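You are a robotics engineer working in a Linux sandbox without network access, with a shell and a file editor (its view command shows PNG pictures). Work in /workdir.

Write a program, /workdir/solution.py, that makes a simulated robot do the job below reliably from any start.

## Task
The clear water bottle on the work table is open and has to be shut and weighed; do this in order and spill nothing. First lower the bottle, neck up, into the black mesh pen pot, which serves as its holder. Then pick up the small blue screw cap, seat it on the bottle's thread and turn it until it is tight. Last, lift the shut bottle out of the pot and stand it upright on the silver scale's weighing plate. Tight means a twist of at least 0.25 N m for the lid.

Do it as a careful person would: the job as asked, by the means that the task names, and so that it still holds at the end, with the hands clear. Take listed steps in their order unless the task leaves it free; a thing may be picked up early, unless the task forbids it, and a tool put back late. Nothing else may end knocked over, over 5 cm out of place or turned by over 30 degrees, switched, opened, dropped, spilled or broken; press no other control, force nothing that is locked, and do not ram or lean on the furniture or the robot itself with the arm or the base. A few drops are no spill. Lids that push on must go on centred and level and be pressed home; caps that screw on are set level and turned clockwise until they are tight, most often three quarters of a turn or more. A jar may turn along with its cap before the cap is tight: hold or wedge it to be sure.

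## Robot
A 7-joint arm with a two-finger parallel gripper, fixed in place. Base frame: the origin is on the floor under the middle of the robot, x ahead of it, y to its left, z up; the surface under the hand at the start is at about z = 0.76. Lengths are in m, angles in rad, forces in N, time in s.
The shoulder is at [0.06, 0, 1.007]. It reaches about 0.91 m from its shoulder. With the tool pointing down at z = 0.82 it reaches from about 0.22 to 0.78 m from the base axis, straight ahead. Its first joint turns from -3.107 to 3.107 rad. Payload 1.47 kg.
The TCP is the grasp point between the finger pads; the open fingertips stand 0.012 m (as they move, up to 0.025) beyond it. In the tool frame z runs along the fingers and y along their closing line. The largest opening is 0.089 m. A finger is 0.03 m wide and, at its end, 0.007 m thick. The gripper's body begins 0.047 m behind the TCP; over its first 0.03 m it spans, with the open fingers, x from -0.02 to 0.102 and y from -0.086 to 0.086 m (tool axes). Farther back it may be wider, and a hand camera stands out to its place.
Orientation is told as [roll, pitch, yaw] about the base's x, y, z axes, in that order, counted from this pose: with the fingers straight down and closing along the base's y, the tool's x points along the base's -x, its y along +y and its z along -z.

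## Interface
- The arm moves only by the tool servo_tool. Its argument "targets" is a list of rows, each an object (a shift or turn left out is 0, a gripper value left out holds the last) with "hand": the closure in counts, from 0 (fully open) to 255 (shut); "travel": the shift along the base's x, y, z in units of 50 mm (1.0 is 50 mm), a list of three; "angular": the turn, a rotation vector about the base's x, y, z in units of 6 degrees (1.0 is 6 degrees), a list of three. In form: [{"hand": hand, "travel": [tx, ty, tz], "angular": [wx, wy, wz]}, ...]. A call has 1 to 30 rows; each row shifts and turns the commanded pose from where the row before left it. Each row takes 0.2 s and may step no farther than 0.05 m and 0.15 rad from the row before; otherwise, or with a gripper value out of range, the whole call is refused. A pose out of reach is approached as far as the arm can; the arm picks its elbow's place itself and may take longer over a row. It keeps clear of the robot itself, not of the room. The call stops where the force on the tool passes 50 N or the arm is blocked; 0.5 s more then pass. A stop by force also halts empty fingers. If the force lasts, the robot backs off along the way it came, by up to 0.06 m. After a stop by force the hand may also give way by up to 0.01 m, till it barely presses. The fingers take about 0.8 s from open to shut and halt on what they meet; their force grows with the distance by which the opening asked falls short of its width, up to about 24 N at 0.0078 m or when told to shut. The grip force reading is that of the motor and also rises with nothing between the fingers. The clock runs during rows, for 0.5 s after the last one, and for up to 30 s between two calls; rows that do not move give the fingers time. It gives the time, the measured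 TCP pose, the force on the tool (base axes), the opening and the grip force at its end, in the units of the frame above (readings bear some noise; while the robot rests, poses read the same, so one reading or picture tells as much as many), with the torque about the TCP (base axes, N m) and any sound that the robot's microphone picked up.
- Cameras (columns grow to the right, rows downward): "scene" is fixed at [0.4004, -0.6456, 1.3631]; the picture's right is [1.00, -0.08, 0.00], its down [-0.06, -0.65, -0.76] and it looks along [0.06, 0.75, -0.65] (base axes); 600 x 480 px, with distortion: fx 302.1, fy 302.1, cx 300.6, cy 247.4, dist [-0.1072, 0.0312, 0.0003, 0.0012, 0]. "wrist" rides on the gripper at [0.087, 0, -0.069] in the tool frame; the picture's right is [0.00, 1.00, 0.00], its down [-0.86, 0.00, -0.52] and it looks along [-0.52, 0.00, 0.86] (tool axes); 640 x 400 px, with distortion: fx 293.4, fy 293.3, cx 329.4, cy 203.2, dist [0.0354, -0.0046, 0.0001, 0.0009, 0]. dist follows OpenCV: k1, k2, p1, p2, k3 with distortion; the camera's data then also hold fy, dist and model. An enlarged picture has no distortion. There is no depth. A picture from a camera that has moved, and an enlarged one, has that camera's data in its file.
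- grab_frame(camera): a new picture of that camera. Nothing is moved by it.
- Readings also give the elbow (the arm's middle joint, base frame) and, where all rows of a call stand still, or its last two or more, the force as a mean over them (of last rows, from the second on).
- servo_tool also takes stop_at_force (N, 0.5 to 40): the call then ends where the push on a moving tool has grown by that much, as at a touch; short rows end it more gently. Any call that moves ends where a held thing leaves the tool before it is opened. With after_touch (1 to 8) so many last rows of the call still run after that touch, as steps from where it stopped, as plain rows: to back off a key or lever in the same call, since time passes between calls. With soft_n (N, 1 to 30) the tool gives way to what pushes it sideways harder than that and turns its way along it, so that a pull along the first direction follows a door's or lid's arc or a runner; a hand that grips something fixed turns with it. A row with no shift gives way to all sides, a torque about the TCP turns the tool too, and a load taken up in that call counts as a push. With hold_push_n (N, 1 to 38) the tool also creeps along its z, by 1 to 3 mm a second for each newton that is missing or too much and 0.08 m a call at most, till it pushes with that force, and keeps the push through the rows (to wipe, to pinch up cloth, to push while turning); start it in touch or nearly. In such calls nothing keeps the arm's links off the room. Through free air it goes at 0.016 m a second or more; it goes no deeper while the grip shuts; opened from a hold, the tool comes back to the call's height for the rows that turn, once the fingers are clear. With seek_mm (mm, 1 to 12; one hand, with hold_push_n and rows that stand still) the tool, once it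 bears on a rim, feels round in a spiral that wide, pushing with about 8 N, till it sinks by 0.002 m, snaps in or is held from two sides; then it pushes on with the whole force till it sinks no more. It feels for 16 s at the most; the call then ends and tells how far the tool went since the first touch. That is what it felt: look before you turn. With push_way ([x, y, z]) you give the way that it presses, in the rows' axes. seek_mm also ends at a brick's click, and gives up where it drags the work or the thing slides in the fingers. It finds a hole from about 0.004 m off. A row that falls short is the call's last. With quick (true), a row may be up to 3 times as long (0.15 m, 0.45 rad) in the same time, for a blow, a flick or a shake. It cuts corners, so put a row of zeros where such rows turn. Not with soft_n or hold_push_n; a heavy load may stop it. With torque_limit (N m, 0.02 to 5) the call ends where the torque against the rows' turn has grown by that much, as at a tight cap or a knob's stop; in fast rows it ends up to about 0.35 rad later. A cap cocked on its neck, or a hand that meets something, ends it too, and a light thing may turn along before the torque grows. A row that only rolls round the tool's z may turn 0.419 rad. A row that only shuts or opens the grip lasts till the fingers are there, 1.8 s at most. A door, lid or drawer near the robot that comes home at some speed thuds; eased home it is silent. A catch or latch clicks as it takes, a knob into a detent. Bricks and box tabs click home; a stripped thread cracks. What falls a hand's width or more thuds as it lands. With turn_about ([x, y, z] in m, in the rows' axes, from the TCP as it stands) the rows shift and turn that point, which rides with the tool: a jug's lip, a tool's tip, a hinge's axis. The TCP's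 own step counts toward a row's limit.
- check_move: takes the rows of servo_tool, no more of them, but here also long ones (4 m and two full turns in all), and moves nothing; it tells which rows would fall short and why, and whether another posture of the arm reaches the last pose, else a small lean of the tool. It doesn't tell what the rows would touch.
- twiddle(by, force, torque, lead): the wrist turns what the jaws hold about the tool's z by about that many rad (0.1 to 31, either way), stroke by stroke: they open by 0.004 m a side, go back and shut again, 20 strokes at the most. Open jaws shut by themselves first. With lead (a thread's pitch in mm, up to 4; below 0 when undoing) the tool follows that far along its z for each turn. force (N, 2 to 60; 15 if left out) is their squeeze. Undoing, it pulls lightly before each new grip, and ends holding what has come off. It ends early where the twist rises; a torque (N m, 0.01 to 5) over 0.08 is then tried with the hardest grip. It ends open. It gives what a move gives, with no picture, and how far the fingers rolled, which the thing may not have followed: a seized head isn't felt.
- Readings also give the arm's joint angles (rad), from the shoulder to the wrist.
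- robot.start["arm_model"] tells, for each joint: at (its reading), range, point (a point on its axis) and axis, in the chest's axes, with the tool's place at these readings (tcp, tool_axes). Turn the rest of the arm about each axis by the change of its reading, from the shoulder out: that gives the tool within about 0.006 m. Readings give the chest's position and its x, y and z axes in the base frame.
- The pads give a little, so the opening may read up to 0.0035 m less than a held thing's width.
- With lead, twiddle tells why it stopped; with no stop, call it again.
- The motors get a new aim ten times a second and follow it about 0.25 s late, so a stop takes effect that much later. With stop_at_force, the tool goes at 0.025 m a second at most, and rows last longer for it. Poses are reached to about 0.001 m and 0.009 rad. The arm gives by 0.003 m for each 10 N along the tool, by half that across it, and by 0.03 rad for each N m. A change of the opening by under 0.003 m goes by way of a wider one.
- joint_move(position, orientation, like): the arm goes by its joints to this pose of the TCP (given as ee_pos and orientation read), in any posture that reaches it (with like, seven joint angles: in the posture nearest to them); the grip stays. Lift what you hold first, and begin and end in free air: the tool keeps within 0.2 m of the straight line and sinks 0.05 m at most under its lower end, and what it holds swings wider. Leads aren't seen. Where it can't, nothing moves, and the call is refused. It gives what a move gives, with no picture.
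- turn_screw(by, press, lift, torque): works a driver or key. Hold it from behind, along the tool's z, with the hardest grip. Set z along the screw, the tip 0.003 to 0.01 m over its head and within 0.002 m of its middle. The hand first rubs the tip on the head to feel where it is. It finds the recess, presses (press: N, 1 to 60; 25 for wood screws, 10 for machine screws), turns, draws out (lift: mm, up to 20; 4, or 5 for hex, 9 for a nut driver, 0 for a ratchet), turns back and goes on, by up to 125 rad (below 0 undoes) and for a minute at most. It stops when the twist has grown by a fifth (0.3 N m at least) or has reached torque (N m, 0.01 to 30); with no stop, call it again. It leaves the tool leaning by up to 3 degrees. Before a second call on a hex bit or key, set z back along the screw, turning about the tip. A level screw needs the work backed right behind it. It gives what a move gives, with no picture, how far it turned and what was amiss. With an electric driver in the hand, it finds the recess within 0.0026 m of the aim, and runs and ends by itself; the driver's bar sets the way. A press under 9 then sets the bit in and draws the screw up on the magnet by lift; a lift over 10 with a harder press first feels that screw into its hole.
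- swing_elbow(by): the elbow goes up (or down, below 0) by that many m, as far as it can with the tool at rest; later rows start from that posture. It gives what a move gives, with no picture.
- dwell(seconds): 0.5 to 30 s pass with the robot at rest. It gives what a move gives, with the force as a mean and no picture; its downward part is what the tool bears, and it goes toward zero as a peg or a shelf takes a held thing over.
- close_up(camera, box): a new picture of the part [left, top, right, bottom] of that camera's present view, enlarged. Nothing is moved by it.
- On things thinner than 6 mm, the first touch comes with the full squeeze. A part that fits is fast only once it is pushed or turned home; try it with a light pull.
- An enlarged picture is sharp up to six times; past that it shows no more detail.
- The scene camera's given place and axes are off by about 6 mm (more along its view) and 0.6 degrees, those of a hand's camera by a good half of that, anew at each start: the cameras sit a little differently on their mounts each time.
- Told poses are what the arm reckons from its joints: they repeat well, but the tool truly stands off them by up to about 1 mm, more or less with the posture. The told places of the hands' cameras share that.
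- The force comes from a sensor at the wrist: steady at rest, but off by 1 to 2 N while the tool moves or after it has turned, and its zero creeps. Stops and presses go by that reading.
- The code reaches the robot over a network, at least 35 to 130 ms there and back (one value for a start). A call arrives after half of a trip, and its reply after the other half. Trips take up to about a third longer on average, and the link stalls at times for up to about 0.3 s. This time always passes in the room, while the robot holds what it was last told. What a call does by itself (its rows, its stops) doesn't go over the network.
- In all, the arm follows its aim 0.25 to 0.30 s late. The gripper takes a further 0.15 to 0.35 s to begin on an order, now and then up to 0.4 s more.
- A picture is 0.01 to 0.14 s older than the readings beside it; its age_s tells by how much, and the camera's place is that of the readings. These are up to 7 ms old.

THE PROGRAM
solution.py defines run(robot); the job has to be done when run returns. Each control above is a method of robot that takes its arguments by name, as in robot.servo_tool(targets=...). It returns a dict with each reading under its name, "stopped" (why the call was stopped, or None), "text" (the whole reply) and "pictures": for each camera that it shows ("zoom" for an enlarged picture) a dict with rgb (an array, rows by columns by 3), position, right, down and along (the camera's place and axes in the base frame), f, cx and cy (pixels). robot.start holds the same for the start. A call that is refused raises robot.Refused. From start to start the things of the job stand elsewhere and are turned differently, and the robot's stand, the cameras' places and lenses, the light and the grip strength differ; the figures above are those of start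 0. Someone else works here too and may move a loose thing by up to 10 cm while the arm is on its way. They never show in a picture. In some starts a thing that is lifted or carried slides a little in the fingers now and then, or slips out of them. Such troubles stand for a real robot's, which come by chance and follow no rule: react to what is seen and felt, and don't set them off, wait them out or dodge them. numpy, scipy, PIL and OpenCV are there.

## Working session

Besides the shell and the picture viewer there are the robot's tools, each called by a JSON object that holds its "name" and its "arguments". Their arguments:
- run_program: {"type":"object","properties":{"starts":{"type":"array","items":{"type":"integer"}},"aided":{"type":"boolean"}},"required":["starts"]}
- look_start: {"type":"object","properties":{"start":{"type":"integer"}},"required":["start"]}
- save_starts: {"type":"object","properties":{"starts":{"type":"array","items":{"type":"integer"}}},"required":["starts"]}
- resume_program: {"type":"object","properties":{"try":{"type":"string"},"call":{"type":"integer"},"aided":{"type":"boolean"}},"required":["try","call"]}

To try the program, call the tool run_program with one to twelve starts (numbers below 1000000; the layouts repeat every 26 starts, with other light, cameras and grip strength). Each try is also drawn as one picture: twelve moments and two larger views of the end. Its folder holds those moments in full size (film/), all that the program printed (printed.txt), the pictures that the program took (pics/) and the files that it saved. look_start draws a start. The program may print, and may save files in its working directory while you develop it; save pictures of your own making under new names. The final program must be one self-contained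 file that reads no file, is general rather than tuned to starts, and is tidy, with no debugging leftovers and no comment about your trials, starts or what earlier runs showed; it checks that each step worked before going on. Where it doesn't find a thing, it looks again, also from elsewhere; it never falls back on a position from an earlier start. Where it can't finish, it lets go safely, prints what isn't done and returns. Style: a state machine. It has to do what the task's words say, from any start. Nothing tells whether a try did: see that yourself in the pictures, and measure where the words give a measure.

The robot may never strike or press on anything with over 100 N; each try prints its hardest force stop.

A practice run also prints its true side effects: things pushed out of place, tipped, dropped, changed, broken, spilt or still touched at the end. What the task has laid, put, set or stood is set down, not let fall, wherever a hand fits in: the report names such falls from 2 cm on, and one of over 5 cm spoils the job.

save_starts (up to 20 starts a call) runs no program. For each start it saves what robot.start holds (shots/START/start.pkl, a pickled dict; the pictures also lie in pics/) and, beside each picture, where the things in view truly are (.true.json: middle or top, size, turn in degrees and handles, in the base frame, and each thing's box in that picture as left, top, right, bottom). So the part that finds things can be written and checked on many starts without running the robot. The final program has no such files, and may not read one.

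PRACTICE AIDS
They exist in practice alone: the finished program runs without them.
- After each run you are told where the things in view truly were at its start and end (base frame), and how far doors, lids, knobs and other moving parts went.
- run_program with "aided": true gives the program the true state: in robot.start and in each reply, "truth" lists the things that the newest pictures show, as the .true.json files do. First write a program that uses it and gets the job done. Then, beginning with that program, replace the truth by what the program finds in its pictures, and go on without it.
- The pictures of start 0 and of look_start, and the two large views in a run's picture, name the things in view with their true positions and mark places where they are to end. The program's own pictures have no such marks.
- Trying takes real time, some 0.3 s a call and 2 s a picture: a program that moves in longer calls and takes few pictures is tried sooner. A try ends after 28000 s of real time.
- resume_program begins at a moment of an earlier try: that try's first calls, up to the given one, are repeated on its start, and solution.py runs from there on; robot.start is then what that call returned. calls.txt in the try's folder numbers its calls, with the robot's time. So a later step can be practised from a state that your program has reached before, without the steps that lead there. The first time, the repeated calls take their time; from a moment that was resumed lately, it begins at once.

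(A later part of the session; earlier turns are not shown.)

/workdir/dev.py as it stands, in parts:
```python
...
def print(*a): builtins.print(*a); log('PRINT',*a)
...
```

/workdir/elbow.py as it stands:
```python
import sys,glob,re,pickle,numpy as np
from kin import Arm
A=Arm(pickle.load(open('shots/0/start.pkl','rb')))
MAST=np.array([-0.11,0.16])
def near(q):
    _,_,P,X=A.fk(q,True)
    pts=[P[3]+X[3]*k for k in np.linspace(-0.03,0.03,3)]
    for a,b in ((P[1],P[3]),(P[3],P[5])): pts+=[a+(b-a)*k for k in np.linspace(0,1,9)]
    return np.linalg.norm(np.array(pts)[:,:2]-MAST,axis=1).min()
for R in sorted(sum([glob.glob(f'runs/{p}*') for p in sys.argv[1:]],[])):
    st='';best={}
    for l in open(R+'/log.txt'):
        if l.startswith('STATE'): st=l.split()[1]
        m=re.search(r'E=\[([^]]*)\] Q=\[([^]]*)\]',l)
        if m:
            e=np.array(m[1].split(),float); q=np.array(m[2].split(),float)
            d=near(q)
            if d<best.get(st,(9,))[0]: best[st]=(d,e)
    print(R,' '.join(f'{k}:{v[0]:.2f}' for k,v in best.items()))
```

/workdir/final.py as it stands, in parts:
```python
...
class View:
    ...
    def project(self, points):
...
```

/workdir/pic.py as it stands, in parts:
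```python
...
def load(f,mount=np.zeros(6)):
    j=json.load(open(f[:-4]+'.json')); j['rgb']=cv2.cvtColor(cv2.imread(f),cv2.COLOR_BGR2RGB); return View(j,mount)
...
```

{"name": "run_program", "arguments": {"starts": [3001,3022,3025,3003,3005,3016,3018,3002], "aided": true}}

```text
start 3001: the program ran to its end; ended at 345 s after 243 calls; force stops 0; side effects: none; picture: runs/061_start3001/film.png
truly, at the start (base frame, m): water bottle middle [0.034, 0.519, 0.866], turned 160.0 degrees; pen pot middle [0.156, 0.546, 0.809], turned 40.0 degrees; kitchen scale pan top [0.38, 0.474, 0.778], turned 0.0 degrees; lid middle [0.1, 0.386, 0.766], turned 0.0 degrees; kraft box right lip tab middle [-0.093, 0.719, 0.821], turned to 90.0 degrees (shut 90.0, open 0.0)
truly, at the end (base frame, m): water bottle middle [0.378, 0.477, 0.884], turned 89.0 degrees; pen pot middle [0.156, 0.549, 0.809], turned 36.0 degrees; kitchen scale pan top [0.38, 0.474, 0.778], turned 0.0 degrees; lid middle [0.378, 0.477, 0.988], turned 140.0 degrees; kitchen scale middle [0.38, 0.456, 0.769], turned 0.0 degrees; kitchen scale tare button middle [0.435, 0.37, 0.779], slid to -0.0 (shut 0.0, open 0.002); top blank left front flap middle [0.638, 0.556, 0.783], turned to -0.0 degrees (shut 90.0, open 0.0); eleventh blank left front flap middle [0.63, 0.557, 0.775], turned to -0.0 degrees (shut 90.0, open 0.0); nineteenth blank left front flap middle [0.623, 0.557, 0.769], turned to -0.0 degrees (shut 90.0, open 0.0); twenty-sixth blank left front flap middle [0.616, 0.556, 0.763], turned to 0.0 degrees (shut 90.0, open 0.0); fifteenth blank left front flap middle [0.628, 0.558, 0.772], turned to -0.0 degrees (shut 90.0, open 0.0); twenty-second blank left front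 flap middle [0.62, 0.558, 0.767], turned to -0.0 degrees (shut 90.0, open 0.0); twenty-ninth blank left front flap middle [0.617, 0.548, 0.761], turned to 0.0 degrees (shut 90.0, open 0.0)
truly, parts that move: kraft box right lip tab turns from 90 (shut) to 0 (open) degrees: 90 at the start, 90 to 90 on the way, 90 at the end; kraft box right lid flap turns from 90 (shut) to 0 (open) degrees: 77 at the start, 77 to 77 on the way, 77 at the end; kraft box lid lip turns from 90 (shut) to 0 (open) degrees: 79 at the start, 79 to 79 on the way, 79 at the end; kraft box right side wall turns from 90 (shut) to 0 (open) degrees: 90 at the start, 90 to 90 on the way, 90 at the end; kraft box front wall turns from 90 (shut) to 0 (open) degrees: 90.5 at the start, 90.5 to 90.5 on the way, 90.5 at the end; kraft box lid turns from 90 (shut) to 0 (open) degrees: 90.6 at the start, 90.6 to 90.6 on the way, 90.6 at the end; kraft box right front flap turns from 90 (shut) to 0 (open) degrees: 90 at the start, 90 to 90 on the way, 90 at the end; kitchen scale tare button slides from 0 (shut) to 2 (open) mm: -0 at the start, -0 to -0 on the way, -0 at the end
Done: the bottle is shut tight and stands on the scale.

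start 3022: the program ran to its end; ended at 336 s after 238 calls; force stops 0; side effects: none; picture: runs/061_start3022/film.png
truly, at the start (base frame, m): water bottle middle [0.171, 0.519, 0.866], turned -112.0 degrees; pen pot middle [-0.001, 0.528, 0.809], turned -147.0 degrees; kitchen scale pan top [0.38, 0.413, 0.778], turned 0.0 degrees; kitchen scale middle [0.38, 0.395, 0.769], turned 0.0 degrees; kitchen scale tare button middle [0.435, 0.309, 0.779], slid to -0.0 (shut 0.0, open 0.002); lid middle [0.1, 0.325, 0.766], turned 0.0 degrees
truly, at the end (base frame, m): water bottle middle [0.379, 0.414, 0.884], turned -173.0 degrees; pen pot middle [-0.001, 0.53, 0.809], turned -150.0 degrees; kitchen scale pan top [0.38, 0.413, 0.778], turned 0.0 degrees; lid middle [0.379, 0.414, 0.988], turned -179.0 degrees; kitchen scale middle [0.38, 0.395, 0.769], turned 0.0 degrees; kitchen scale tare button middle [0.435, 0.309, 0.779], slid to -0.0 (shut 0.0, open 0.002); top blank left front flap middle [0.638, 0.556, 0.783], turned to -0.0 degrees (shut 90.0, open 0.0); third blank left front flap middle [0.637, 0.557, 0.781], turned to -0.0 degrees (shut 90.0, open 0.0); eleventh blank left front flap middle [0.63, 0.557, 0.775], turned to -0.0 degrees (shut 90.0, open 0.0); fifth blank left front flap middle [0.636, 0.557, 0.78], turned to -0.0 degrees (shut 90.0, open 0.0); twenty-ninth blank left front flap middle [0.617, 0.548, 0.761], turned to 0.0 degrees (shut 90.0, open 0.0); twelfth blank left front flap middle [0.63, 0.557, 0.774], turned to -0.0 degrees (shut 90.0, open 0.0); nineteenth blank left front flap middle [0.623, 0.557, 0.769], turned to -0.0 degrees (shut 90.0, open 0.0); seventh blank left front flap middle [0.635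, 0.558, 0.778], turned to -0.0 degrees (shut 90.0, open 0.0); twenty-sixth blank left front flap middle [0.616, 0.556, 0.763], turned to 0.0 degrees (shut 90.0, open 0.0); thirteenth blank left front flap middle [0.63, 0.557, 0.774], turned to -0.0 degrees (shut 90.0, open 0.0)
truly, parts that move: kitchen scale tare button slides from 0 (shut) to 2 (open) mm: -0 at the start, -0 to -0 on the way, -0 at the end; kraft box right lip tab turns from 90 (shut) to 0 (open) degrees: 90 at the start, 90 to 90 on the way, 90 at the end; kraft box right lid flap turns from 90 (shut) to 0 (open) degrees: 77 at the start, 77 to 77 on the way, 77 at the end; kraft box right side wall turns from 90 (shut) to 0 (open) degrees: 90 at the start, 90 to 90 on the way, 90 at the end; kraft box right front flap turns from 90 (shut) to 0 (open) degrees: 90 at the start, 90 to 90 on the way, 90 at the end; kraft box lid lip turns from 90 (shut) to 0 (open) degrees: 79 at the start, 79 to 79 on the way, 79 at the end; kraft box lid turns from 90 (shut) to 0 (open) degrees: 90.6 at the start, 90.6 to 90.6 on the way, 90.6 at the end; kraft box front wall turns from 90 (shut) to 0 (open) degrees: 90.5 at the start, 90.5 to 90.5 on the way, 90.5 at the end
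Done: the bottle is shut tight and stands on the scale.

start 3025: the program ran to its end; ended at 425 s after 308 calls; force stops 0; side effects: none; picture: runs/061_start3025/film.png
truly, at the start (base frame, m): water bottle middle [0.035, 0.609, 0.866], turned 89.0 degrees; pen pot middle [0.132, 0.582, 0.809], turned 88.0 degrees; kitchen scale pan top [0.38, 0.384, 0.778], turned 0.0 degrees; kitchen scale middle [0.38, 0.366, 0.769], turned 0.0 degrees; kitchen scale tare button middle [0.435, 0.28, 0.779], slid to -0.0 (shut 0.0, open 0.002)
truly, at the end (base frame, m): water bottle middle [0.378, 0.384, 0.884], turned 27.0 degrees; pen pot middle [0.134, 0.583, 0.809], turned 86.0 degrees; lid middle [0.378, 0.384, 0.988], turned 121.0 degrees; kitchen scale middle [0.38, 0.366, 0.769], turned 0.0 degrees; kitchen scale tare button middle [0.435, 0.28, 0.779], slid to -0.0 (shut 0.0, open 0.002)
truly, parts that move: kitchen scale tare button slides from 0 (shut) to 2 (open) mm: -0 at the start, -0 to -0 on the way, -0 at the end; kraft box right lid flap turns from 90 (shut) to 0 (open) degrees: 77 at the start, 77 to 77 on the way, 77 at the end; kraft box right lip tab turns from 90 (shut) to 0 (open) degrees: 90 at the start, 90 to 90 on the way, 90 at the end; kraft box right side wall turns from 90 (shut) to 0 (open) degrees: 90 at the start, 90 to 90 on the way, 90 at the end; kraft box lid turns from 90 (shut) to 0 (open) degrees: 90.6 at the start, 90.6 to 90.6 on the way, 90.6 at the end; kraft box lid lip turns from 90 (shut) to 0 (open) degrees: 79 at the start, 79 to 79 on the way, 79 at the end; kraft box front wall turns from 90 (shut) to 0 (open) degrees: 90.5 at the start, 90.5 to 90.5 on the way, 90.5 at the end;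 kraft box left lid flap turns from 90 (shut) to 0 (open) degrees: 77 at the start, 77 to 77 on the way, 77 at the end
move_cap: stopped in row 2: the held thing left the tool; the commanded pose is now the measured one
take_cap: stopped in row 10: the held thing left the tool; the commanded pose is now the measured one
Done: the bottle is shut tight and stands on the scale.

start 3003: the program ran to its end; ended at 378 s after 266 calls; force stops 0; side effects: none; picture: runs/061_start3003/film.png
truly, at the start (base frame, m): water bottle middle [0.178, 0.815, 0.866], turned -21.0 degrees; pen pot middle [0.265, 0.599, 0.809], turned -20.0 degrees; kitchen scale pan top [0.545, 0.568, 0.778], turned 0.0 degrees; lid middle [0.265, 0.48, 0.766], turned 0.0 degrees
truly, at the end (base frame, m): water bottle middle [0.545, 0.57, 0.884], turned -71.0 degrees; pen pot middle [0.266, 0.6, 0.809], turned -22.0 degrees; kitchen scale pan top [0.545, 0.568, 0.778], turned 0.0 degrees; lid middle [0.545, 0.57, 0.988], turned -179.0 degrees; kitchen scale middle [0.545, 0.55, 0.769], turned 0.0 degrees; kitchen scale tare button middle [0.6, 0.464, 0.779], slid to -0.0 (shut 0.0, open 0.002); top blank left front flap middle [0.688, 0.606, 0.783], turned to -0.0 degrees (shut 90.0, open 0.0); second blank left front flap middle [0.688, 0.606, 0.782], turned to -0.0 degrees (shut 90.0, open 0.0); third blank left front flap middle [0.687, 0.607, 0.781], turned to -0.0 degrees (shut 90.0, open 0.0); fourth blank left front flap middle [0.687, 0.606, 0.781], turned to -0.0 degrees (shut 90.0, open 0.0); fifth blank left front flap middle [0.686, 0.607, 0.78], turned to -0.0 degrees (shut 90.0, open 0.0); sixth blank left front flap middle [0.686, 0.606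, 0.779], turned to -0.0 degrees (shut 90.0, open 0.0); seventh blank left front flap middle [0.685, 0.608, 0.778], turned to -0.0 degrees (shut 90.0, open 0.0); eleventh blank left front flap middle [0.68, 0.607, 0.775], turned to -0.0 degrees (shut 90.0, open 0.0); eighth blank left front flap middle [0.685, 0.608, 0.777], turned to -0.0 degrees (shut 90.0, open 0.0); twelfth blank left front flap middle [0.68, 0.607, 0.774], turned to -0.0 degrees (shut 90.0, open 0.0)
truly, parts that move: kraft box right lid flap turns from 90 (shut) to 0 (open) degrees: 77 at the start, 77 to 77 on the way, 77 at the end; kraft box lid lip turns from 90 (shut) to 0 (open) degrees: 79 at the start, 79 to 79 on the way, 79 at the end; kraft box lid turns from 90 (shut) to 0 (open) degrees: 90.6 at the start, 90.6 to 90.6 on the way, 90.6 at the end; kraft box front wall turns from 90 (shut) to 0 (open) degrees: 90.5 at the start, 90.5 to 90.5 on the way, 90.5 at the end; kraft box right lip tab turns from 90 (shut) to 0 (open) degrees: 90 at the start, 90 to 90 on the way, 90 at the end; kraft box right front flap turns from 90 (shut) to 0 (open) degrees: 90 at the start, 90 to 90 on the way, 90 at the end; kraft box right side wall turns from 90 (shut) to 0 (open) degrees: 90 at the start, 90 to 90 on the way, 90 at the end; kraft box left lip tab turns from 90 (shut) to 0 (open) degrees: 90 at the start, 90 to 90 on the way, 90 at the end
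calibrate: the bottle is not where it was
Done: the bottle is shut tight and stands on the scale.

start 3005: the program ran to its end; ended at 298 s after 207 calls; force stops 0; side effects: none; picture: runs/061_start3005/film.png
truly, at the start (base frame, m): water bottle middle [0.103, 0.734, 0.866], turned -75.0 degrees; pen pot middle [0.208, 0.523, 0.809], turned -13.0 degrees; kitchen scale pan top [0.495, 0.518, 0.778], turned 0.0 degrees
truly, at the end (base frame, m): water bottle middle [0.493, 0.518, 0.884], turned -126.0 degrees; pen pot middle [0.208, 0.524, 0.809], turned -15.0 degrees; lid middle [0.493, 0.518, 0.988], turned 108.0 degrees; kitchen scale middle [0.495, 0.5, 0.769], turned 0.0 degrees; kitchen scale tare button middle [0.55, 0.414, 0.779], slid to -0.0 (shut 0.0, open 0.002); top blank left front flap middle [0.638, 0.556, 0.783], turned to -0.0 degrees (shut 90.0, open 0.0); second blank left front flap middle [0.638, 0.556, 0.782], turned to -0.0 degrees (shut 90.0, open 0.0); third blank left front flap middle [0.637, 0.557, 0.781], turned to -0.0 degrees (shut 90.0, open 0.0); fourth blank left front flap middle [0.637, 0.556, 0.781], turned to -0.0 degrees (shut 90.0, open 0.0); fifth blank left front flap middle [0.636, 0.557, 0.78], turned to -0.0 degrees (shut 90.0, open 0.0); sixth blank left front flap middle [0.636, 0.556, 0.779], turned to -0.0 degrees (shut 90.0, open 0.0); seventh blank left front flap middle [0.635, 0.558, 0.778], turned to -0.0 degrees (shut 90.0, open 0.0); eleventh blank left front flap middle [0.63, 0.557, 0.775], turned to -0.0 degrees (shut 90.0, open 0.0); eighth blank left front flap middle [0.635, 0.558, 0.777], turned to -0.0 degrees (shut 90.0, open 0.0); twelfth blank left front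 flap middle [0.63, 0.557, 0.774], turned to -0.0 degrees (shut 90.0, open 0.0); ninth blank left front flap middle [0.634, 0.557, 0.777], turned to -0.0 degrees (shut 90.0, open 0.0)
truly, parts that move: kraft box right lid flap turns from 90 (shut) to 0 (open) degrees: 77 at the start, 77 to 77 on the way, 77 at the end; kraft box lid lip turns from 90 (shut) to 0 (open) degrees: 79 at the start, 79 to 79 on the way, 79 at the end; kraft box lid turns from 90 (shut) to 0 (open) degrees: 90.6 at the start, 90.6 to 90.6 on the way, 90.6 at the end; kraft box right side wall turns from 90 (shut) to 0 (open) degrees: 90 at the start, 90 to 90 on the way, 90 at the end; kraft box front wall turns from 90 (shut) to 0 (open) degrees: 90.5 at the start, 90.5 to 90.5 on the way, 90.5 at the end; kraft box left lip tab turns from 90 (shut) to 0 (open) degrees: 90 at the start, 90 to 90 on the way, 90 at the end; kraft box left lid flap turns from 90 (shut) to 0 (open) degrees: 77 at the start, 77 to 77 on the way, 77 at the end; kraft box left side wall turns from 90 (shut) to 0 (open) degrees: 90 at the start, 90 to 90 on the way, 90 at the end
Done: the bottle is shut tight and stands on the scale.

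start 3016: the program ran to its end; ended at 311 s after 233 calls; force stops 0; side effects: none; picture: runs/061_start3016/film.png
truly, at the start (base frame, m): water bottle middle [0.528, 0.033, 0.866], turned -120.0 degrees; pen pot middle [0.628, -0.111, 0.809], turned -57.0 degrees; kitchen scale pan top [0.343, -0.38, 0.778], turned -90.0 degrees; kitchen scale middle [0.325, -0.38, 0.769], turned -90.0 degrees
truly, at the end (base frame, m): water bottle middle [0.345, -0.377, 0.884], turned 166.0 degrees; pen pot middle [0.631, -0.11, 0.809], turned -61.0 degrees; lid middle [0.345, -0.377, 0.988], turned 77.0 degrees; kitchen scale middle [0.325, -0.38, 0.769], turned -90.0 degrees; kitchen scale tare button middle [0.239, -0.435, 0.779], slid to -0.0 (shut 0.0, open 0.002)
truly, parts that move: kraft box right lip tab turns from 90 (shut) to 0 (open) degrees: 90 at the start, 90 to 90 on the way, 90 at the end; kraft box right lid flap turns from 90 (shut) to 0 (open) degrees: 77 at the start, 77 to 77 on the way, 77 at the end; kraft box lid turns from 90 (shut) to 0 (open) degrees: 90.6 at the start, 90.6 to 90.6 on the way, 90.6 at the end; kraft box lid lip turns from 90 (shut) to 0 (open) degrees: 79 at the start, 79 to 79 on the way, 79 at the end; kraft box right side wall turns from 90 (shut) to 0 (open) degrees: 90 at the start, 90 to 90 on the way, 90 at the end; kraft box front wall turns from 90 (shut) to 0 (open) degrees: 90.5 at the start, 90.5 to 90.5 on the way, 90.5 at the end; kraft box left lid flap turns from 90 (shut) to 0 (open) degrees: 77 at the start, 77 to 77 on the way, 77 at the end; kraft box right front flap turns from 90 (shut) to 0 (open) degrees: 90 at the start, 90 to 90 on the way, 90 at the end
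take_bottle: stopped in row 8: the held thing left the tool; the commanded pose is now the measured one
move_cap: stopped in row 1: the held thing left the tool; the commanded pose is now the measured one
Done: the bottle is shut tight and stands on the scale.

start 3018: the program ran to its end; ended at 359 s after 268 calls; force stops 0; side effects: none; picture: runs/061_start3018/film.png
truly, at the start (base frame, m): water bottle middle [0.06, 0.589, 0.866], turned -143.0 degrees; pen pot middle [0.283, 0.556, 0.809], turned -124.0 degrees; kitchen scale pan top [0.38, 0.378, 0.778], turned 0.0 degrees; kitchen scale tare button middle [0.435, 0.274, 0.779], slid to -0.0 (shut 0.0, open 0.002); kitchen scale middle [0.38, 0.36, 0.769], turned 0.0 degrees
truly, at the end (base frame, m): water bottle middle [0.382, 0.378, 0.884], turned 149.0 degrees; pen pot middle [0.285, 0.558, 0.809], turned -127.0 degrees; kitchen scale pan top [0.38, 0.378, 0.778], turned 0.0 degrees; lid middle [0.382, 0.378, 0.988], turned 110.0 degrees; kitchen scale middle [0.38, 0.36, 0.769], turned 0.0 degrees; kitchen scale tare button middle [0.435, 0.274, 0.779], slid to -0.0 (shut 0.0, open 0.002)
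truly, parts that move: kitchen scale tare button slides from 0 (shut) to 2 (open) mm: -0 at the start, -0 to -0 on the way, -0 at the end; kraft box right lip tab turns from 90 (shut) to 0 (open) degrees: 90 at the start, 90 to 90 on the way, 90 at the end; kraft box right lid flap turns from 90 (shut) to 0 (open) degrees: 77 at the start, 77 to 77 on the way, 77 at the end; kraft box right side wall turns from 90 (shut) to 0 (open) degrees: 90 at the start, 90 to 90 on the way, 90 at the end; kraft box lid turns from 90 (shut) to 0 (open) degrees: 90.6 at the start, 90.6 to 90.6 on the way, 90.6 at the end; kraft box lid lip turns from 90 (shut) to 0 (open) degrees: 79 at the start, 79 to 79 on the way, 79 at the end; kraft box front wall turns from 90 (shut) to 0 (open) degrees: 90.5 at the start, 90.5 to 90.5 on the way, 90.5 at the end; kraft box left lid flap turns from 90 (shut) to 0 (open) degrees: 77 at the start, 77 to 77 on the way, 77 at the end
tighten: stopped in row 1: the held thing left the tool; the commanded pose is now the measured one
Done: the bottle is shut tight and stands on the scale.

start 3002: the program ran to its end; ended at 303 s after 212 calls; force stops 0; side effects: none; picture: runs/061_start3002/film.png
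truly, at the start (base frame, m): water bottle middle [0.472, -0.037, 0.866], turned 69.0 degrees; pen pot middle [0.505, -0.288, 0.809], turned -82.0 degrees; kitchen scale pan top [0.327, -0.38, 0.778], turned -90.0 degrees; kraft box right lip tab middle [0.572, 0.092, 0.821], turned to 90.0 degrees (shut 90.0, open 0.0); kraft box lid lip middle [0.556, 0.18, 0.824], turned to 79.0 degrees (shut 90.0, open 0.0); kraft box right lid flap middle [0.618, 0.087, 0.827], turned to 77.0 degrees (shut 90.0, open 0.0); kraft box lid middle [0.618, 0.18, 0.843], turned to 90.6 degrees (shut 90.0, open 0.0); kraft box front wall middle [0.562, 0.18, 0.801], turned to 90.5 degrees (shut 90.0, open 0.0); kraft box right side wall middle [0.619, 0.094, 0.801], turned to 90.0 degrees (shut 90.0, open 0.0)
truly, at the end (base frame, m): water bottle middle [0.326, -0.381, 0.884], turned 6.0 degrees; pen pot middle [0.507, -0.289, 0.809], turned -84.0 degrees; lid middle [0.326, -0.381, 0.988], turned -159.0 degrees; kitchen scale middle [0.309, -0.38, 0.769], turned -90.0 degrees; kitchen scale tare button middle [0.223, -0.435, 0.779], slid to -0.0 (shut 0.0, open 0.002)
truly, parts that move: kraft box right lip tab turns from 90 (shut) to 0 (open) degrees: 90 at the start, 90 to 90 on the way, 90 at the end; kraft box lid lip turns from 90 (shut) to 0 (open) degrees: 79 at the start, 79 to 79 on the way, 79 at the end; kraft box right lid flap turns from 90 (shut) to 0 (open) degrees: 77 at the start, 77 to 77 on the way, 77 at the end; kraft box lid turns from 90 (shut) to 0 (open) degrees: 90.6 at the start, 90.6 to 90.6 on the way, 90.6 at the end; kraft box front wall turns from 90 (shut) to 0 (open) degrees: 90.5 at the start, 90.5 to 90.5 on the way, 90.5 at the end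; kraft box right side wall turns from 90 (shut) to 0 (open) degrees: 90 at the start, 90 to 90 on the way, 90 at the end; kraft box left lid flap turns from 90 (shut) to 0 (open) degrees: 77 at the start, 77 to 77 on the way, 77 at the end; kraft box left lip tab turns from 90 (shut) to 0 (open) degrees: 90 at the start, 90 to 90 on the way, 90 at the end
Done: the bottle is shut tight and stands on the scale.
```

```bash
cd /workdir; python summ.py 061 | cut -c1-330; python elbow.py 061; python t_tips.py 061 | cut -c1-170
```

```text
061   3001 L11 t=345 F=27 turn 249+13 pot 3mm -4° pan [ -2   3 106] t0 seats -3 {'take_cap': 5, 'tip_cap': 3} |  
061   3002 L12 t=303 F=27 turn 246+15 pot 2mm -2° pan [ -1  -1 106] t0 seats -2 {'take_cap': 4, 'tip_cap': 2} |  
061   3003 L13 t=378 F=27 turn 247+12 pot 1mm -2° pan [  0   2 106] t0 seats -3 {'take_cap': 5, 'calibrate': 2, 'tip_cap': 3} | calibrate: the bottle is not where it was 
061   3005 L15 t=298 F=27 turn 244+15 pot 1mm -2° pan [ -2   0 106] t0 seats -2 {'take_cap': 4, 'tip_cap': 2} |  
061   3016 L 0 t=311 F=29 turn 249+10 pot 3mm -4° pan [  2   3 106] t0 seats -2 {'take_cap': 4, 'tip_cap': 2, 'take_bottle': 2} | take_bottle: the held thing left the tool / move_cap: the held thing left the tool 
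061   3018 L 2 t=359 F=26 turn 246+15 pot 3mm -3° pan [  2   0 106] t0 seats -1 {'take_cap': 5, 'tighten': 2, 'seat_cap': 3, 'tip_cap': 3} | tighten: the held thing left the tool 
061   3022 L 6 t=336 F=26 turn 247+10 pot 2mm -3° pan [ -1   1 106] t0 seats -3 {'take_cap': 5, 'tip_cap': 3} |  
061   3025 L 9 t=425 F=27 turn 247+10 pot 2mm -2° pan [ -2   0 106] t0 seats -5 {'move_cap': 2, 'take_cap': 8, 'tip_cap': 4} | move_cap: the held thing left the tool / take_cap: the held thing left the tool 
runs/061_start3001 survey:0.16 calibrate:0.16 take_bottle:0.16 into_pot:0.15 take_cap:0.16 move_cap:0.15 tip_cap:0.14 recover:0.15 seat_cap:0.18 start_thread:0.16 run_down:0.16 tighten:0.17 take_shut_bottle:0.17 onto_scale:0.20 check:0.23
runs/061_start3002 survey:0.08 calibrate:0.19 take_bottle:0.20 into_pot:0.23 take_cap:0.02 move_cap:0.03 tip_cap:0.14 recover:0.12 seat_cap:0.23 start_thread:0.23 run_down:0.23 tighten:0.23 take_shut_bottle:0.23 onto_scale:0.23 check:0.23
runs/061_start3003 survey:0.16 calibrate:0.19 take_bottle:0.20 into_pot:0.18 take_cap:0.16 move_cap:0.18 tip_cap:0.16 recover:0.18 seat_cap:0.22 start_thread:0.21 run_down:0.21 tighten:0.21 take_shut_bottle:0.19 onto_scale:0.23 check:0.23
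runs/061_start3005 survey:0.16 calibrate:0.17 take_bottle:0.18 into_pot:0.18 take_cap:0.15 move_cap:0.15 tip_cap:0.13 recover:0.12 seat_cap:0.18 start_thread:0.17 run_down:0.18 tighten:0.18 take_shut_bottle:0.18 onto_scale:0.22 check:0.23
runs/061_start3016 survey:0.09 calibrate:0.23 take_bottle:0.23 recover:0.13 into_pot:0.23 take_cap:0.05 move_cap:0.05 tip_cap:0.16 seat_cap:0.23 start_thread:0.23 run_down:0.23 tighten:0.23 take_shut_bottle:0.23 onto_scale:0.23 check:0.23
runs/061_start3018 survey:0.17 calibrate:0.15 take_bottle:0.16 into_pot:0.17 take_cap:0.17 move_cap:0.17 tip_cap:0.16 recover:0.18 seat_cap:0.22 start_thread:0.20 run_down:0.20 tighten:0.22 take_shut_bottle:0.22 onto_scale:0.20 check:0.21
runs/061_start3022 survey:0.16 calibrate:0.17 take_bottle:0.18 into_pot:0.15 take_cap:0.18 move_cap:0.17 tip_cap:0.16 recover:0.19 seat_cap:0.15 start_thread:0.15 run_down:0.15 tighten:0.15 take_shut_bottle:0.15 onto_scale:0.20 check:0.22
runs/061_start3025 survey:0.16 calibrate:0.14 take_bottle:0.15 into_pot:0.15 take_cap:0.13 move_cap:0.13 tip_cap:0.05 recover:0.11 seat_cap:0.18 start_thread:0.16 run_down:0.17 tighten:0.18 take_shut_bottle:0.18 onto_scale:0.20 check:0.21
runs/061_start3001 move_cap rad 0.39 az 84 swivel 15 lean 0 wd 0.414 mast 0.172 model 0.174 Q [ 1.19 -0.31  0.24  2.17  0.08  1.28 -0.33] | min mast 0.154 
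runs/061_start3001 tip_cap rad 0.40 az 89 swivel 16 lean 55 wd 0.194 mast 0.177 model 0.428 Q [ 1.27  0.05  0.15  2.8   2.63  0.69 -2.98] | min mast 0.152 
runs/061_start3001 tip_cap rad 0.38 az 87 swivel 32 lean 55 wd 0.180 mast 0.188 model 0.429 Q [ 1.34 -0.01 -0.09  2.82  2.09  0.76 -2.79] | min mast 0.145 
runs/061_start3001 tip_cap rad 0.39 az 86 swivel 33 lean 55 wd 0.190 mast 0.188 model 0.428 Q [ 1.24  0.   -0.    2.79  2.05  0.76 -2.76] | min mast 0.147 
runs/061_start3002 move_cap rad 0.21 az -29 swivel -120 lean 5 wd 0.315 mast 0.025 model 0.075 Q [-0.8  -0.97  0.23  2.54  0.1   1.59  1.94] | min mast 0.025 
runs/061_start3002 tip_cap rad 0.32 az -26 swivel 47 lean 55 wd 0.175 mast 0.233 model 0.350 Q [ 0.15 -0.1  -1.09  2.87  1.57  0.83 -2.75] | min mast 0.143 
runs/061_start3002 tip_cap rad 0.33 az -27 swivel 47 lean 55 wd 0.174 mast 0.233 model 0.349 Q [ 0.23 -0.12 -1.18  2.87  1.58  0.8  -2.76] | min mast 0.146 
runs/061_start3003 move_cap rad 0.58 az 90 swivel 45 lean 0 wd 0.571 mast 0.180 model 0.171 Q [ 1.14  0.39  0.56  1.39 -0.21  1.42 -0.65] | min mast 0.178 
runs/061_start3003 tip_cap rad 0.56 az 88 swivel 47 lean 55 wd 0.387 mast 0.233 model 0.422 Q [ 0.24  1.08  1.15  2.26  0.31  0.01 -1.73] | min mast 0.163 
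runs/061_start3003 tip_cap rad 0.55 az 85 swivel 47 lean 55 wd 0.375 mast 0.233 model 0.431 Q [ 0.17  1.06  1.18  2.3   0.47  0.   -1.86] | min mast 0.168 
runs/061_start3003 tip_cap rad 0.55 az 85 swivel 46 lean 55 wd 0.373 mast 0.233 model 0.428 Q [ 0.15  1.02  1.2   2.31  0.44  0.01 -1.79] | min mast 0.168 
runs/061_start3005 move_cap rad 0.46 az 92 swivel 15 lean 10 wd 0.347 mast 0.171 model 0.181 Q [ 1.18  0.23  0.4   2.42 -0.1   0.34 -0.22] | min mast 0.149 
runs/061_start3005 tip_cap rad 0.44 az 92 swivel 16 lean 55 wd 0.232 mast 0.161 model 0.392 Q [ 0.19  1.2   1.24  2.82  0.26 -0.96 -1.41] | min mast 0.153 
runs/061_start3005 tip_cap rad 0.44 az 92 swivel 17 lean 55 wd 0.236 mast 0.162 model 0.413 Q [ 0.19  1.28  1.2   2.8   0.23 -0.96 -1.49] | min mast 0.133 
runs/061_start3016 move_cap rad 0.38 az -15 swivel 45 lean 0 wd 0.411 mast 0.186 model 0.197 Q [-0.08 -0.34 -0.16  2.18 -0.05  1.31 -0.73] | min mast 0.054 
runs/061_start3016 tip_cap rad 0.34 az -18 swivel 48 lean 55 wd 0.188 mast 0.233 model 0.389 Q [ 0.14  0.06 -0.9   2.83  1.67  0.95 -2.8 ] | min mast 0.159 
runs/061_start3016 tip_cap rad 0.33 az -18 swivel 51 lean 55 wd 0.192 mast 0.233 model 0.385 Q [ 0.15 -0.   -0.93  2.82  1.55  0.93 -2.74] | min mast 0.160 
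runs/061_start3018 move_cap rad 0.46 az 83 swivel 30 lean 0 wd 0.477 mast 0.185 model 0.185 Q [ 1.23 -0.05  0.21  1.9   0.01  1.29 -0.54] | min mast 0.171 
runs/061_start3018 tip_cap rad 0.45 az 81 swivel 31 lean 55 wd 0.243 mast 0.210 model 0.433 Q [ 0.71  0.18  0.51  2.59  2.12  0.64 -2.79] | min mast 0.164 
runs/061_start3018 tip_cap rad 0.42 az 79 swivel 32 lean 55 wd 0.224 mast 0.198 model 0.432 Q [ 0.88  0.11  0.29  2.66  2.12  0.7  -2.78] | min mast 0.165 
runs/061_start3018 tip_cap rad 0.43 az 79 swivel 32 lean 55 wd 0.227 mast 0.197 model 0.430 Q [ 0.93  0.11  0.24  2.66  2.09  0.7  -2.75] | min mast 0.159 
runs/061_start3022 move_cap rad 0.41 az 77 swivel 0 lean 0 wd 0.432 mast 0.193 model 0.183 Q [ 1.15 -0.25  0.17  2.09  0.04  1.29 -0.04] | min mast 0.172 
runs/061_start3022 tip_cap rad 0.39 az 77 swivel 0 lean 55 wd 0.188 mast 0.176 model 0.195 Q [ 1.46  0.57 -0.12  2.97 -0.02 -1.36  0.07] | min mast 0.165 
runs/061_start3022 tip_cap rad 0.37 az 74 swivel 47 lean 55 wd 0.200 mast 0.213 model 0.393 Q [ 1.21 -0.12 -0.31  2.79  1.55  0.84 -2.55] | min mast 0.160 
runs/061_start3022 tip_cap rad 0.36 az 73 swivel 48 lean 55 wd 0.206 mast 0.206 model 0.408 Q [ 1.26  0.04 -0.41  2.77  1.64  0.91 -2.73] | min mast 0.161 
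runs/061_start3025 move_cap rad 0.30 az 82 swivel 0 lean 0 wd 0.355 mast 0.178 model 0.212 Q [ 1.26 -0.63  0.13  2.39  0.08  1.38 -0.09] | min mast 0.130 
runs/061_start3025 tip_cap rad 0.39 az 98 swivel -0 lean 55 wd 0.195 mast 0.140 model 0.153 Q [ 1.52  0.57  0.2   2.95  0.03 -1.33 -0.11] | min mast 0.133 
runs/061_start3025 tip_cap rad 0.37 az 98 swivel 0 lean 55 wd 0.176 mast 0.051 model 0.157 Q [ 2.14  0.64 -0.42  3.01 -0.07 -1.43  0.26] | min mast 0.051 
runs/061_start3025 move_cap rad 0.38 az 98 swivel -3 lean 0 wd 0.310 mast 0.151 model 0.151 Q [ 1.32  0.08  0.39  2.56 -0.07  0.51  0.11] | min mast 0.129 
runs/061_start3025 tip_cap rad 0.49 az 95 swivel 15 lean 55 wd 0.275 mast 0.186 model 0.368 Q [ 0.62  0.79  0.87  2.68 -0.12 -0.85 -0.73] | min mast 0.151 
runs/061_start3025 tip_cap rad 0.49 az 96 swivel 14 lean 55 wd 0.272 mast 0.183 model 0.349 Q [ 0.75  0.71  0.77  2.68 -0.13 -0.89 -0.6 ] | min mast 0.150 
```

```bash
cd /workdir && awk '/STATE take_cap/{f=1} f{print; n++} n>14{exit}' runs/061_start3002/log.txt | cut -c1-260; echo; awk '/STATE take_cap/{c++} c==4{print; n++} n>14{exit}' runs/061_start3002/log.txt | cut -c1-260; ls runs/061_start3002/film; python t_mast.py | cut -c1-200
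```

```text
STATE take_cap
  45 servo n11  t=60 p=[ 0.2394 -0.1023  1.0303] o=[0.002 0.004 2.621] F=[ 0.1 -0.1 -0.1] T=[0.03 0.02 0.01] w=0.0888 g=0.0 E=[-0.124  0.113  1.212] Q=[-0.55 -0.99  0.02  2.6   0.01  1.53 -0.02]
    spot cap 1.66@[ 0.24 -0.1 ] 0.04@[0.08  0.064]
    trace cap guess [ 0.24 -0.1   0.76] -> [ 0.2384 -0.101   0.7597] share 1.00 0.92
STATE move_cap
  48 servo n20  t=64 p=[ 0.239  -0.1006  1.0299] o=[0.002 0.083 0.529] F=[-0.3 -0.2  2.8] T=[ 0.   -0.01 -0.01] w=0.0536 g=0.1 E=[-0.081  0.161  1.214] Q=[-0.8  -0.97  0.23  2.57  0.11  1.57  1.94]
  49 servo n7  t=66 p=[ 0.2385 -0.1004  0.8386] o=[0.003 0.085 0.529] F=[-0.2  0.3  2.7] T=[-0.07  0.   -0.01] w=0.0536 g=0.0 E=[-0.062  0.136  1.242] Q=[-0.74 -0.82  0.37  3.06  0.25  0.94  1.98]
    spot cap 1.75@[ 0.238 -0.101] 0.05@[ 0.416 -0.101]
    trace cap guess [ 0.2384 -0.101   0.76  ] -> [ 0.2381 -0.1011  0.76  ] share 1.00 0.98
  52 servo n2  t=68 p=[ 0.2384 -0.0996  0.8083] o=[0.005 0.085 0.529] F=[-0.2 -0.1  2.9] T=[-0.01  0.02  0.  ] w=0.0536 g=0.0 E=[-0.038  0.116  1.263] Q=[-0.73 -0.7   0.4   3.1   0.27  0.77  1.99]
  53 servo n3 {'stop_at_force': 4.0} t=69 p=[ 0.2388 -0.1     0.7884] o=[0.003 0.085 0.531] F=[0.  0.1 0. ] T=[-0.02 -0.01 -0.01] w=0.0536 g=0.0 E=[-0.015  0.099  1.277] Q=[-0.74 -0.59  0.43  3.12  0.28  0.64  2.  ]
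  54 dwell n0  t=70 p=[ 0.2388 -0.1001  0.7885] o=[0.003 0.085 0.531] F=[-0.1  0.2 -0.1] T=[-0.04 -0.02 -0.02] w=0.0536 g=0.1 E=[-0.016  0.099  1.277] Q=[-0.74 -0.59  0.43  3.12  0.28  0.64  2.  ]
  55 servo n1  t=71 p=[ 0.2388 -0.1001  0.7885] o=[0.003 0.085 0.531] F=[-0.2  0.1 -0.2] T=[-0.02 -0.03 -0.01] w=0.0316 g=28.3 E=[-0.016  0.099  1.277] Q=[-0.74 -0.59  0.43  3.12  0.28  0.64  2.  ]
      TRUE lid [0.239, -0.1, 0.767] y-90.0 t0
  56 servo n13  t=76 p=[ 0.2386 -0.1009  1.0384] o=[0.002 0.089 0.531] F=[-0.1  0.3 -0.3] T=[-0.04 -0.02 -0.02] w=0.0316 g=28.4 E=[-0.079  0.161  1.215] Q=[-0.8  -0.97  0.23  2.54  0.1   1.59  1.94]

STATE take_cap
  123 servo n9  t=182 p=[ 0.3718 -0.1399  1.0295] o=[0.    0.    2.719] F=[-0.2 -0.5 -0.4] T=[ 0.11 -0.06 -0.01] w=0.0884 g=0.0 E=[-0.013  0.045  1.292] Q=[-0.51 -0.47  0.07  2.31  0.04  1.3  -0.03]
    spot cap 1.68@[ 0.372 -0.14 ] 0.01@[0.172 0.056]
    trace cap guess [ 0.372 -0.14   0.76 ] -> [ 0.3714 -0.1406  0.7599] share 1.00 0.93
  126 servo n2  t=184 p=[ 0.372  -0.1407  1.0296] o=[0.    0.    2.719] F=[-0.3 -0.4 -0.6] T=[ 0.09 -0.08  0.  ] w=0.0545 g=0.0 E=[-0.012  0.045  1.292] Q=[-0.51 -0.47  0.07  2.3   0.04  1.3  -0.04]
  127 servo n7  t=186 p=[ 0.371  -0.1407  0.8365] o=[ 0.    -0.002  2.721] F=[-0.1 -0.5 -0.6] T=[ 0.09 -0.05  0.  ] w=0.0545 g=0.1 E=[0.056 0.007 1.305] Q=[-0.5  -0.2   0.08  2.68  0.02  0.67 -0.02]
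    spot cap 1.75@[ 0.371 -0.141] 0.01@[ 0.221 -0.163]
    trace cap guess [ 0.3714 -0.1406  0.76  ] -> [ 0.3711 -0.1406  0.7602] share 1.00 0.98
  130 servo n2  t=187 p=[ 0.3708 -0.1408  0.8069] o=[0.    0.    2.721] F=[-0.4 -0.3 -0.4] T=[ 0.07 -0.09  0.  ] w=0.0545 g=0.0 E=[ 0.079 -0.006  1.304] Q=[-0.5  -0.11  0.08  2.7   0.02  0.56 -0.02]
  131 servo n3 {'stop_at_force': 4.0} t=189 p=[ 0.3711 -0.1408  0.7873] o=[0.    0.    2.721] F=[0.1 0.1 0. ] T=[-0.02  0.01  0.01] w=0.0545 g=0.0 E=[ 0.096 -0.015  1.302] Q=[-0.5  -0.05  0.08  2.71  0.01  0.48 -0.01]
  132 dwell n0  t=190 p=[ 0.3712 -0.1408  0.7875] o=[0.    0.    2.721] F=[-0.1  0.1  0.1] T=[-0.02 -0.01  0.01] w=0.0545 g=0.0 E=[ 0.096 -0.015  1.302] Q=[-0.5  -0.05  0.08  2.71  0.01  0.48 -0.01]
  133 servo n1  t=191 p=[ 0.3712 -0.1408  0.7875] o=[0.    0.    2.721] F=[ 0.  -0.1  0.1] T=[ 0.03 -0.01  0.01] w=0.0312 g=27.6 E=[ 0.096 -0.015  1.302] Q=[-0.5  -0.05  0.08  2.71  0.01  0.48 -0.01]
      TRUE lid [0.371, -0.14, 0.767] y77.0 t0
    trace cap guess [ 0.3711 -0.1406  0.752 ] -> [ 0.371  -0.1418  0.7605] share 1.00 0.77
    trace cap guess [ 0.3711 -0.1406  0.756 ] -> [ 0.3711 -0.1418  0.7606] share 1.00 0.80
00_0s.png
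01_24s.png
02_43s.png
03_64s.png
04_83s.png
05_107s.png
06_128s.png
07_155s.png
08_184s.png
09_219s.png
10_260s.png
11_303s.png
-0.10269814755061227
L 0 | direct 29 move 11 none  0 noplace  0 free0 15 free55 14 | direct 29 move 11 none  0 noplace  0 free0 15 free55 15 same first grip True
L 1 | direct 28 move 12 none  0 noplace  0 free0 16 free55 12 | direct 27 move 13 none  0 noplace  0 free0 16 free55 16 same first grip True
L 2 | direct 25 move 14 none  1 noplace  0 free0 13 free55 12 | direct 24 move 15 none  1 noplace  0 free0 11 free55 11 same first grip True
L 3 | direct 29 move 11 none  0 noplace  0 free0 12 free55 10 | direct 29 move 11 none  0 noplace  0 free0 12 free55 12 same first grip True
L 4 | direct 28 move 12 none  0 noplace  0 free0 15 free55 15 | direct 28 move 12 none  0 noplace  0 free0 14 free55 14 same first grip True
L 5 | direct 26 move 14 none  0 noplace  0 free0 12 free55 12 | direct 19 move 20 none  1 noplace  0 free0 12 free55 12 same first grip True
L 6 | direct 27 move 12 none  1 noplace  0 free0 13 free55 10 | direct 21 move 18 none  1 noplace  0 free0 10 free55 10 same first grip True
L 7 | direct 30 move  8 none  2 noplace  0 free0 14 free55 13 | direct 24 move 14 none  2 noplace  0 free0 10 free55 10 same first grip True
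L 8 | direct 25 move 14 none  1 noplace  0 free0 10 free55  9 | direct 25 move 14 none  1 noplace  0 free0 10 free55 10 same first grip True
L 9 | direct 22 move 18 none  0 noplace  0 free0  8 free55  5 | direct 16 move 21 none  3 noplace  0 free0  5 free55  5 same first grip True
L10 | direct 24 move 16 none  0 noplace  0 free0 12 free55 12 | direct 24 move 16 none  0 noplace  0 free0 12 free55 12 same first grip True
L11 | direct 25 move 15 none  0 noplace  0 free0  3 free55  3 | direct 17 move 23 none  0 noplace  0 free0  2 free55  2 same first grip True
L12 | direct 23 move 16 none  1 noplace  0 free0 14 free55 12 | direct 23 move 16 none  1 noplace  0 free0 14 free55 14 same first grip True
L13 | direct 25 move  0 none  0 noplace 15 free0  0 free55  0 | direct 21 move  0 none  0 noplace 19 free0  0 free55  0 same first grip True
L14 | direct 28 move 11 none  1 noplace  0 free0 15 free55 11 | direct 23 move 16 none  1 noplace  0 free0 15 free55 15 same first grip True
L15 | direct 21 move  0 none  0 noplace 19 free0  0 free55  0 | direct 18 move  0 none  1 noplace 21 free0  0 free55  0 same first grip True
L16 | direct 28 move 11 none  1 noplace  0 free0 13 free55 11 | direct 24 move 15 none  1 noplace  0 free0 11 free55 11 same first grip True
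L17 | direct 24 move 16 none  0 noplace  0 free0  8 free55  8 | direct 23 move 17 none  0 noplace  0 free0  8 free55  8 same first grip True
L18 | direct 25 move 15 none  0 noplace  0 free0  4 free55  4 | direct 25 move 15 none  0 noplace  0 free0  4 free55  4 same first grip True
L19 | direct 28 move 11 none  1 noplace  0 free0 10 free55  9 | direct 26 move 13 none  1 noplace  0 free0 10 free55 10 same first grip True
L20 | direct 27 move 12 none  1 noplace  0 free0 15 free55 15 | direct 21 move 17 none  2 noplace  0 free0 15 free55 15 same first grip True
L21 | direct 26 move 14 none  0 noplace  0 free0  8 free55  6 | direct 23 move 17 none  0 noplace  0 free0  8 free55  8 same first grip True
L22 | direct 22 move 18 none  0 noplace  0 free0 12 free55 10 | direct 22 move 18 none  0 noplace  0 free0 12 free55 12 same first grip True
L23 | direct 23 move 16 none  1 noplace  0 free0  4 free55  3 | direct 23 move 16 none  1 noplace  0 free0  4 free55  4 same first grip True
L24 | direct 28 move 12 none  0 noplace  0 free0 12 free55  8 | direct 24 move 14 none  2 noplace  0 free0 11 free55 11 same first grip True
L25 | direct 28 move 11 none  1 noplace  0 free0  9 free55  9 | direct 24 move 15 none  1 noplace  0 free0  9 free55  9 same first grip True
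```

View /workdir/runs/061_start3002/film.png

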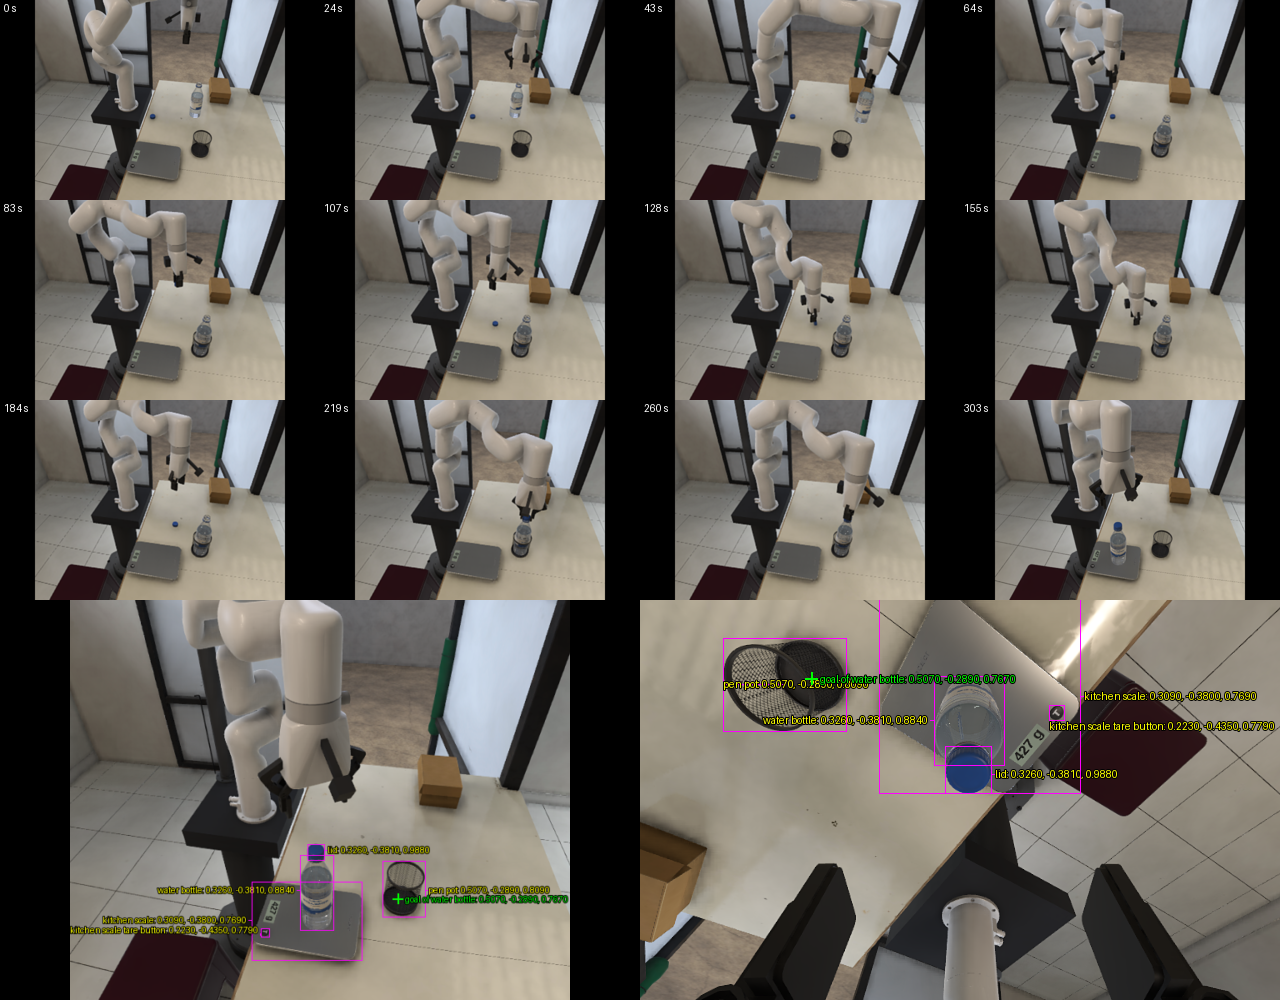

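```bash
cd /workdir && cat pic.py; python - <<'E'
from pic import *
from PIL import Image, ImageDraw
ims=[]
for s in (12,0,5,9):
    f=sorted(glob.glob(f'shots/{s}/pics/*scene.png'))[0]; v=load(f); im=Image.open(f).convert('RGB').resize((1200,960),Image.LANCZOS); D=ImageDraw.Draw(im)
    print(s,v.position,v.axes[2])
    for z in np.arange(0.7,1.6,0.05):
        x,y=2*v.project(np.array([-0.11,0.16,z])); D.ellipse([x-3,y-3,x+3,y+3],fill=(255,0,0))
        x,y=2*v.project(np.array([0.06,0,z])); D.ellipse([x-3,y-3,x+3,y+3],fill=(0,255,0))
    x,y=2*v.project(np.array([0,0.05,1.0])); x=np.clip(x,300,900); y=np.clip(y,300,660)
    ims.append(im.crop((int(x-300),int(y-300),int(x+300),int(y+300))))
ims.append(Image.open('runs/061_start3002/film/03_64s.png').convert('RGB').crop((0,0,330,330)).resize((600,600),Image.LANCZOS))
ims.append(Image.open('runs/061_start3002/film/09_219s.png').convert('RGB').crop((0,0,330,330)).resize((600,600),Image.LANCZOS))
M=Image.new('RGB',(1800,1200))
for k,c in enumerate(ims): M.paste(c,(600*(k%3),600*(k//3)))
M.save('v/mast2.png'); print(Image.open('runs/061_start3002/film/03_64s.png').size)
E
```

```text
import json,cv2,numpy as np,re,glob
from final import *
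def load(f,mount=np.zeros(6)):
    j=json.load(open(f[:-4]+'.json')); j['rgb']=cv2.cvtColor(cv2.imread(f),cv2.COLOR_BGR2RGB); return View(j,mount)
def mount_of(run):
    l=[l for l in open(run+'/log.txt') if 'mount' in l][0]
    return np.array([float(x) for x in re.findall(r'-?\d+\.\d*(?:e-?\d+)?',l)])/1000
def draw(im,v,kind,foot,col):
    for r,h in kind.circles:
        for p in v.project(foot+CIRCLE[::3]*r+UP*h): cv2.circle(im,(int(round(p[0]*8)),int(round(p[1]*8))),6,col,-1,cv2.LINE_AA,3)
12 [ 0.7194 -0.6466  1.5209] [-0.4629  0.5619 -0.6856]
0 [ 0.4004 -0.6456  1.3631] [ 0.0639  0.7548 -0.6529]
5 [-0.4585  0.7388  1.4345] [ 0.7728 -0.3008 -0.5589]
9 [0.6184 0.1296 1.6408] [-0.5635  0.3087 -0.7663]
(640, 400)
```

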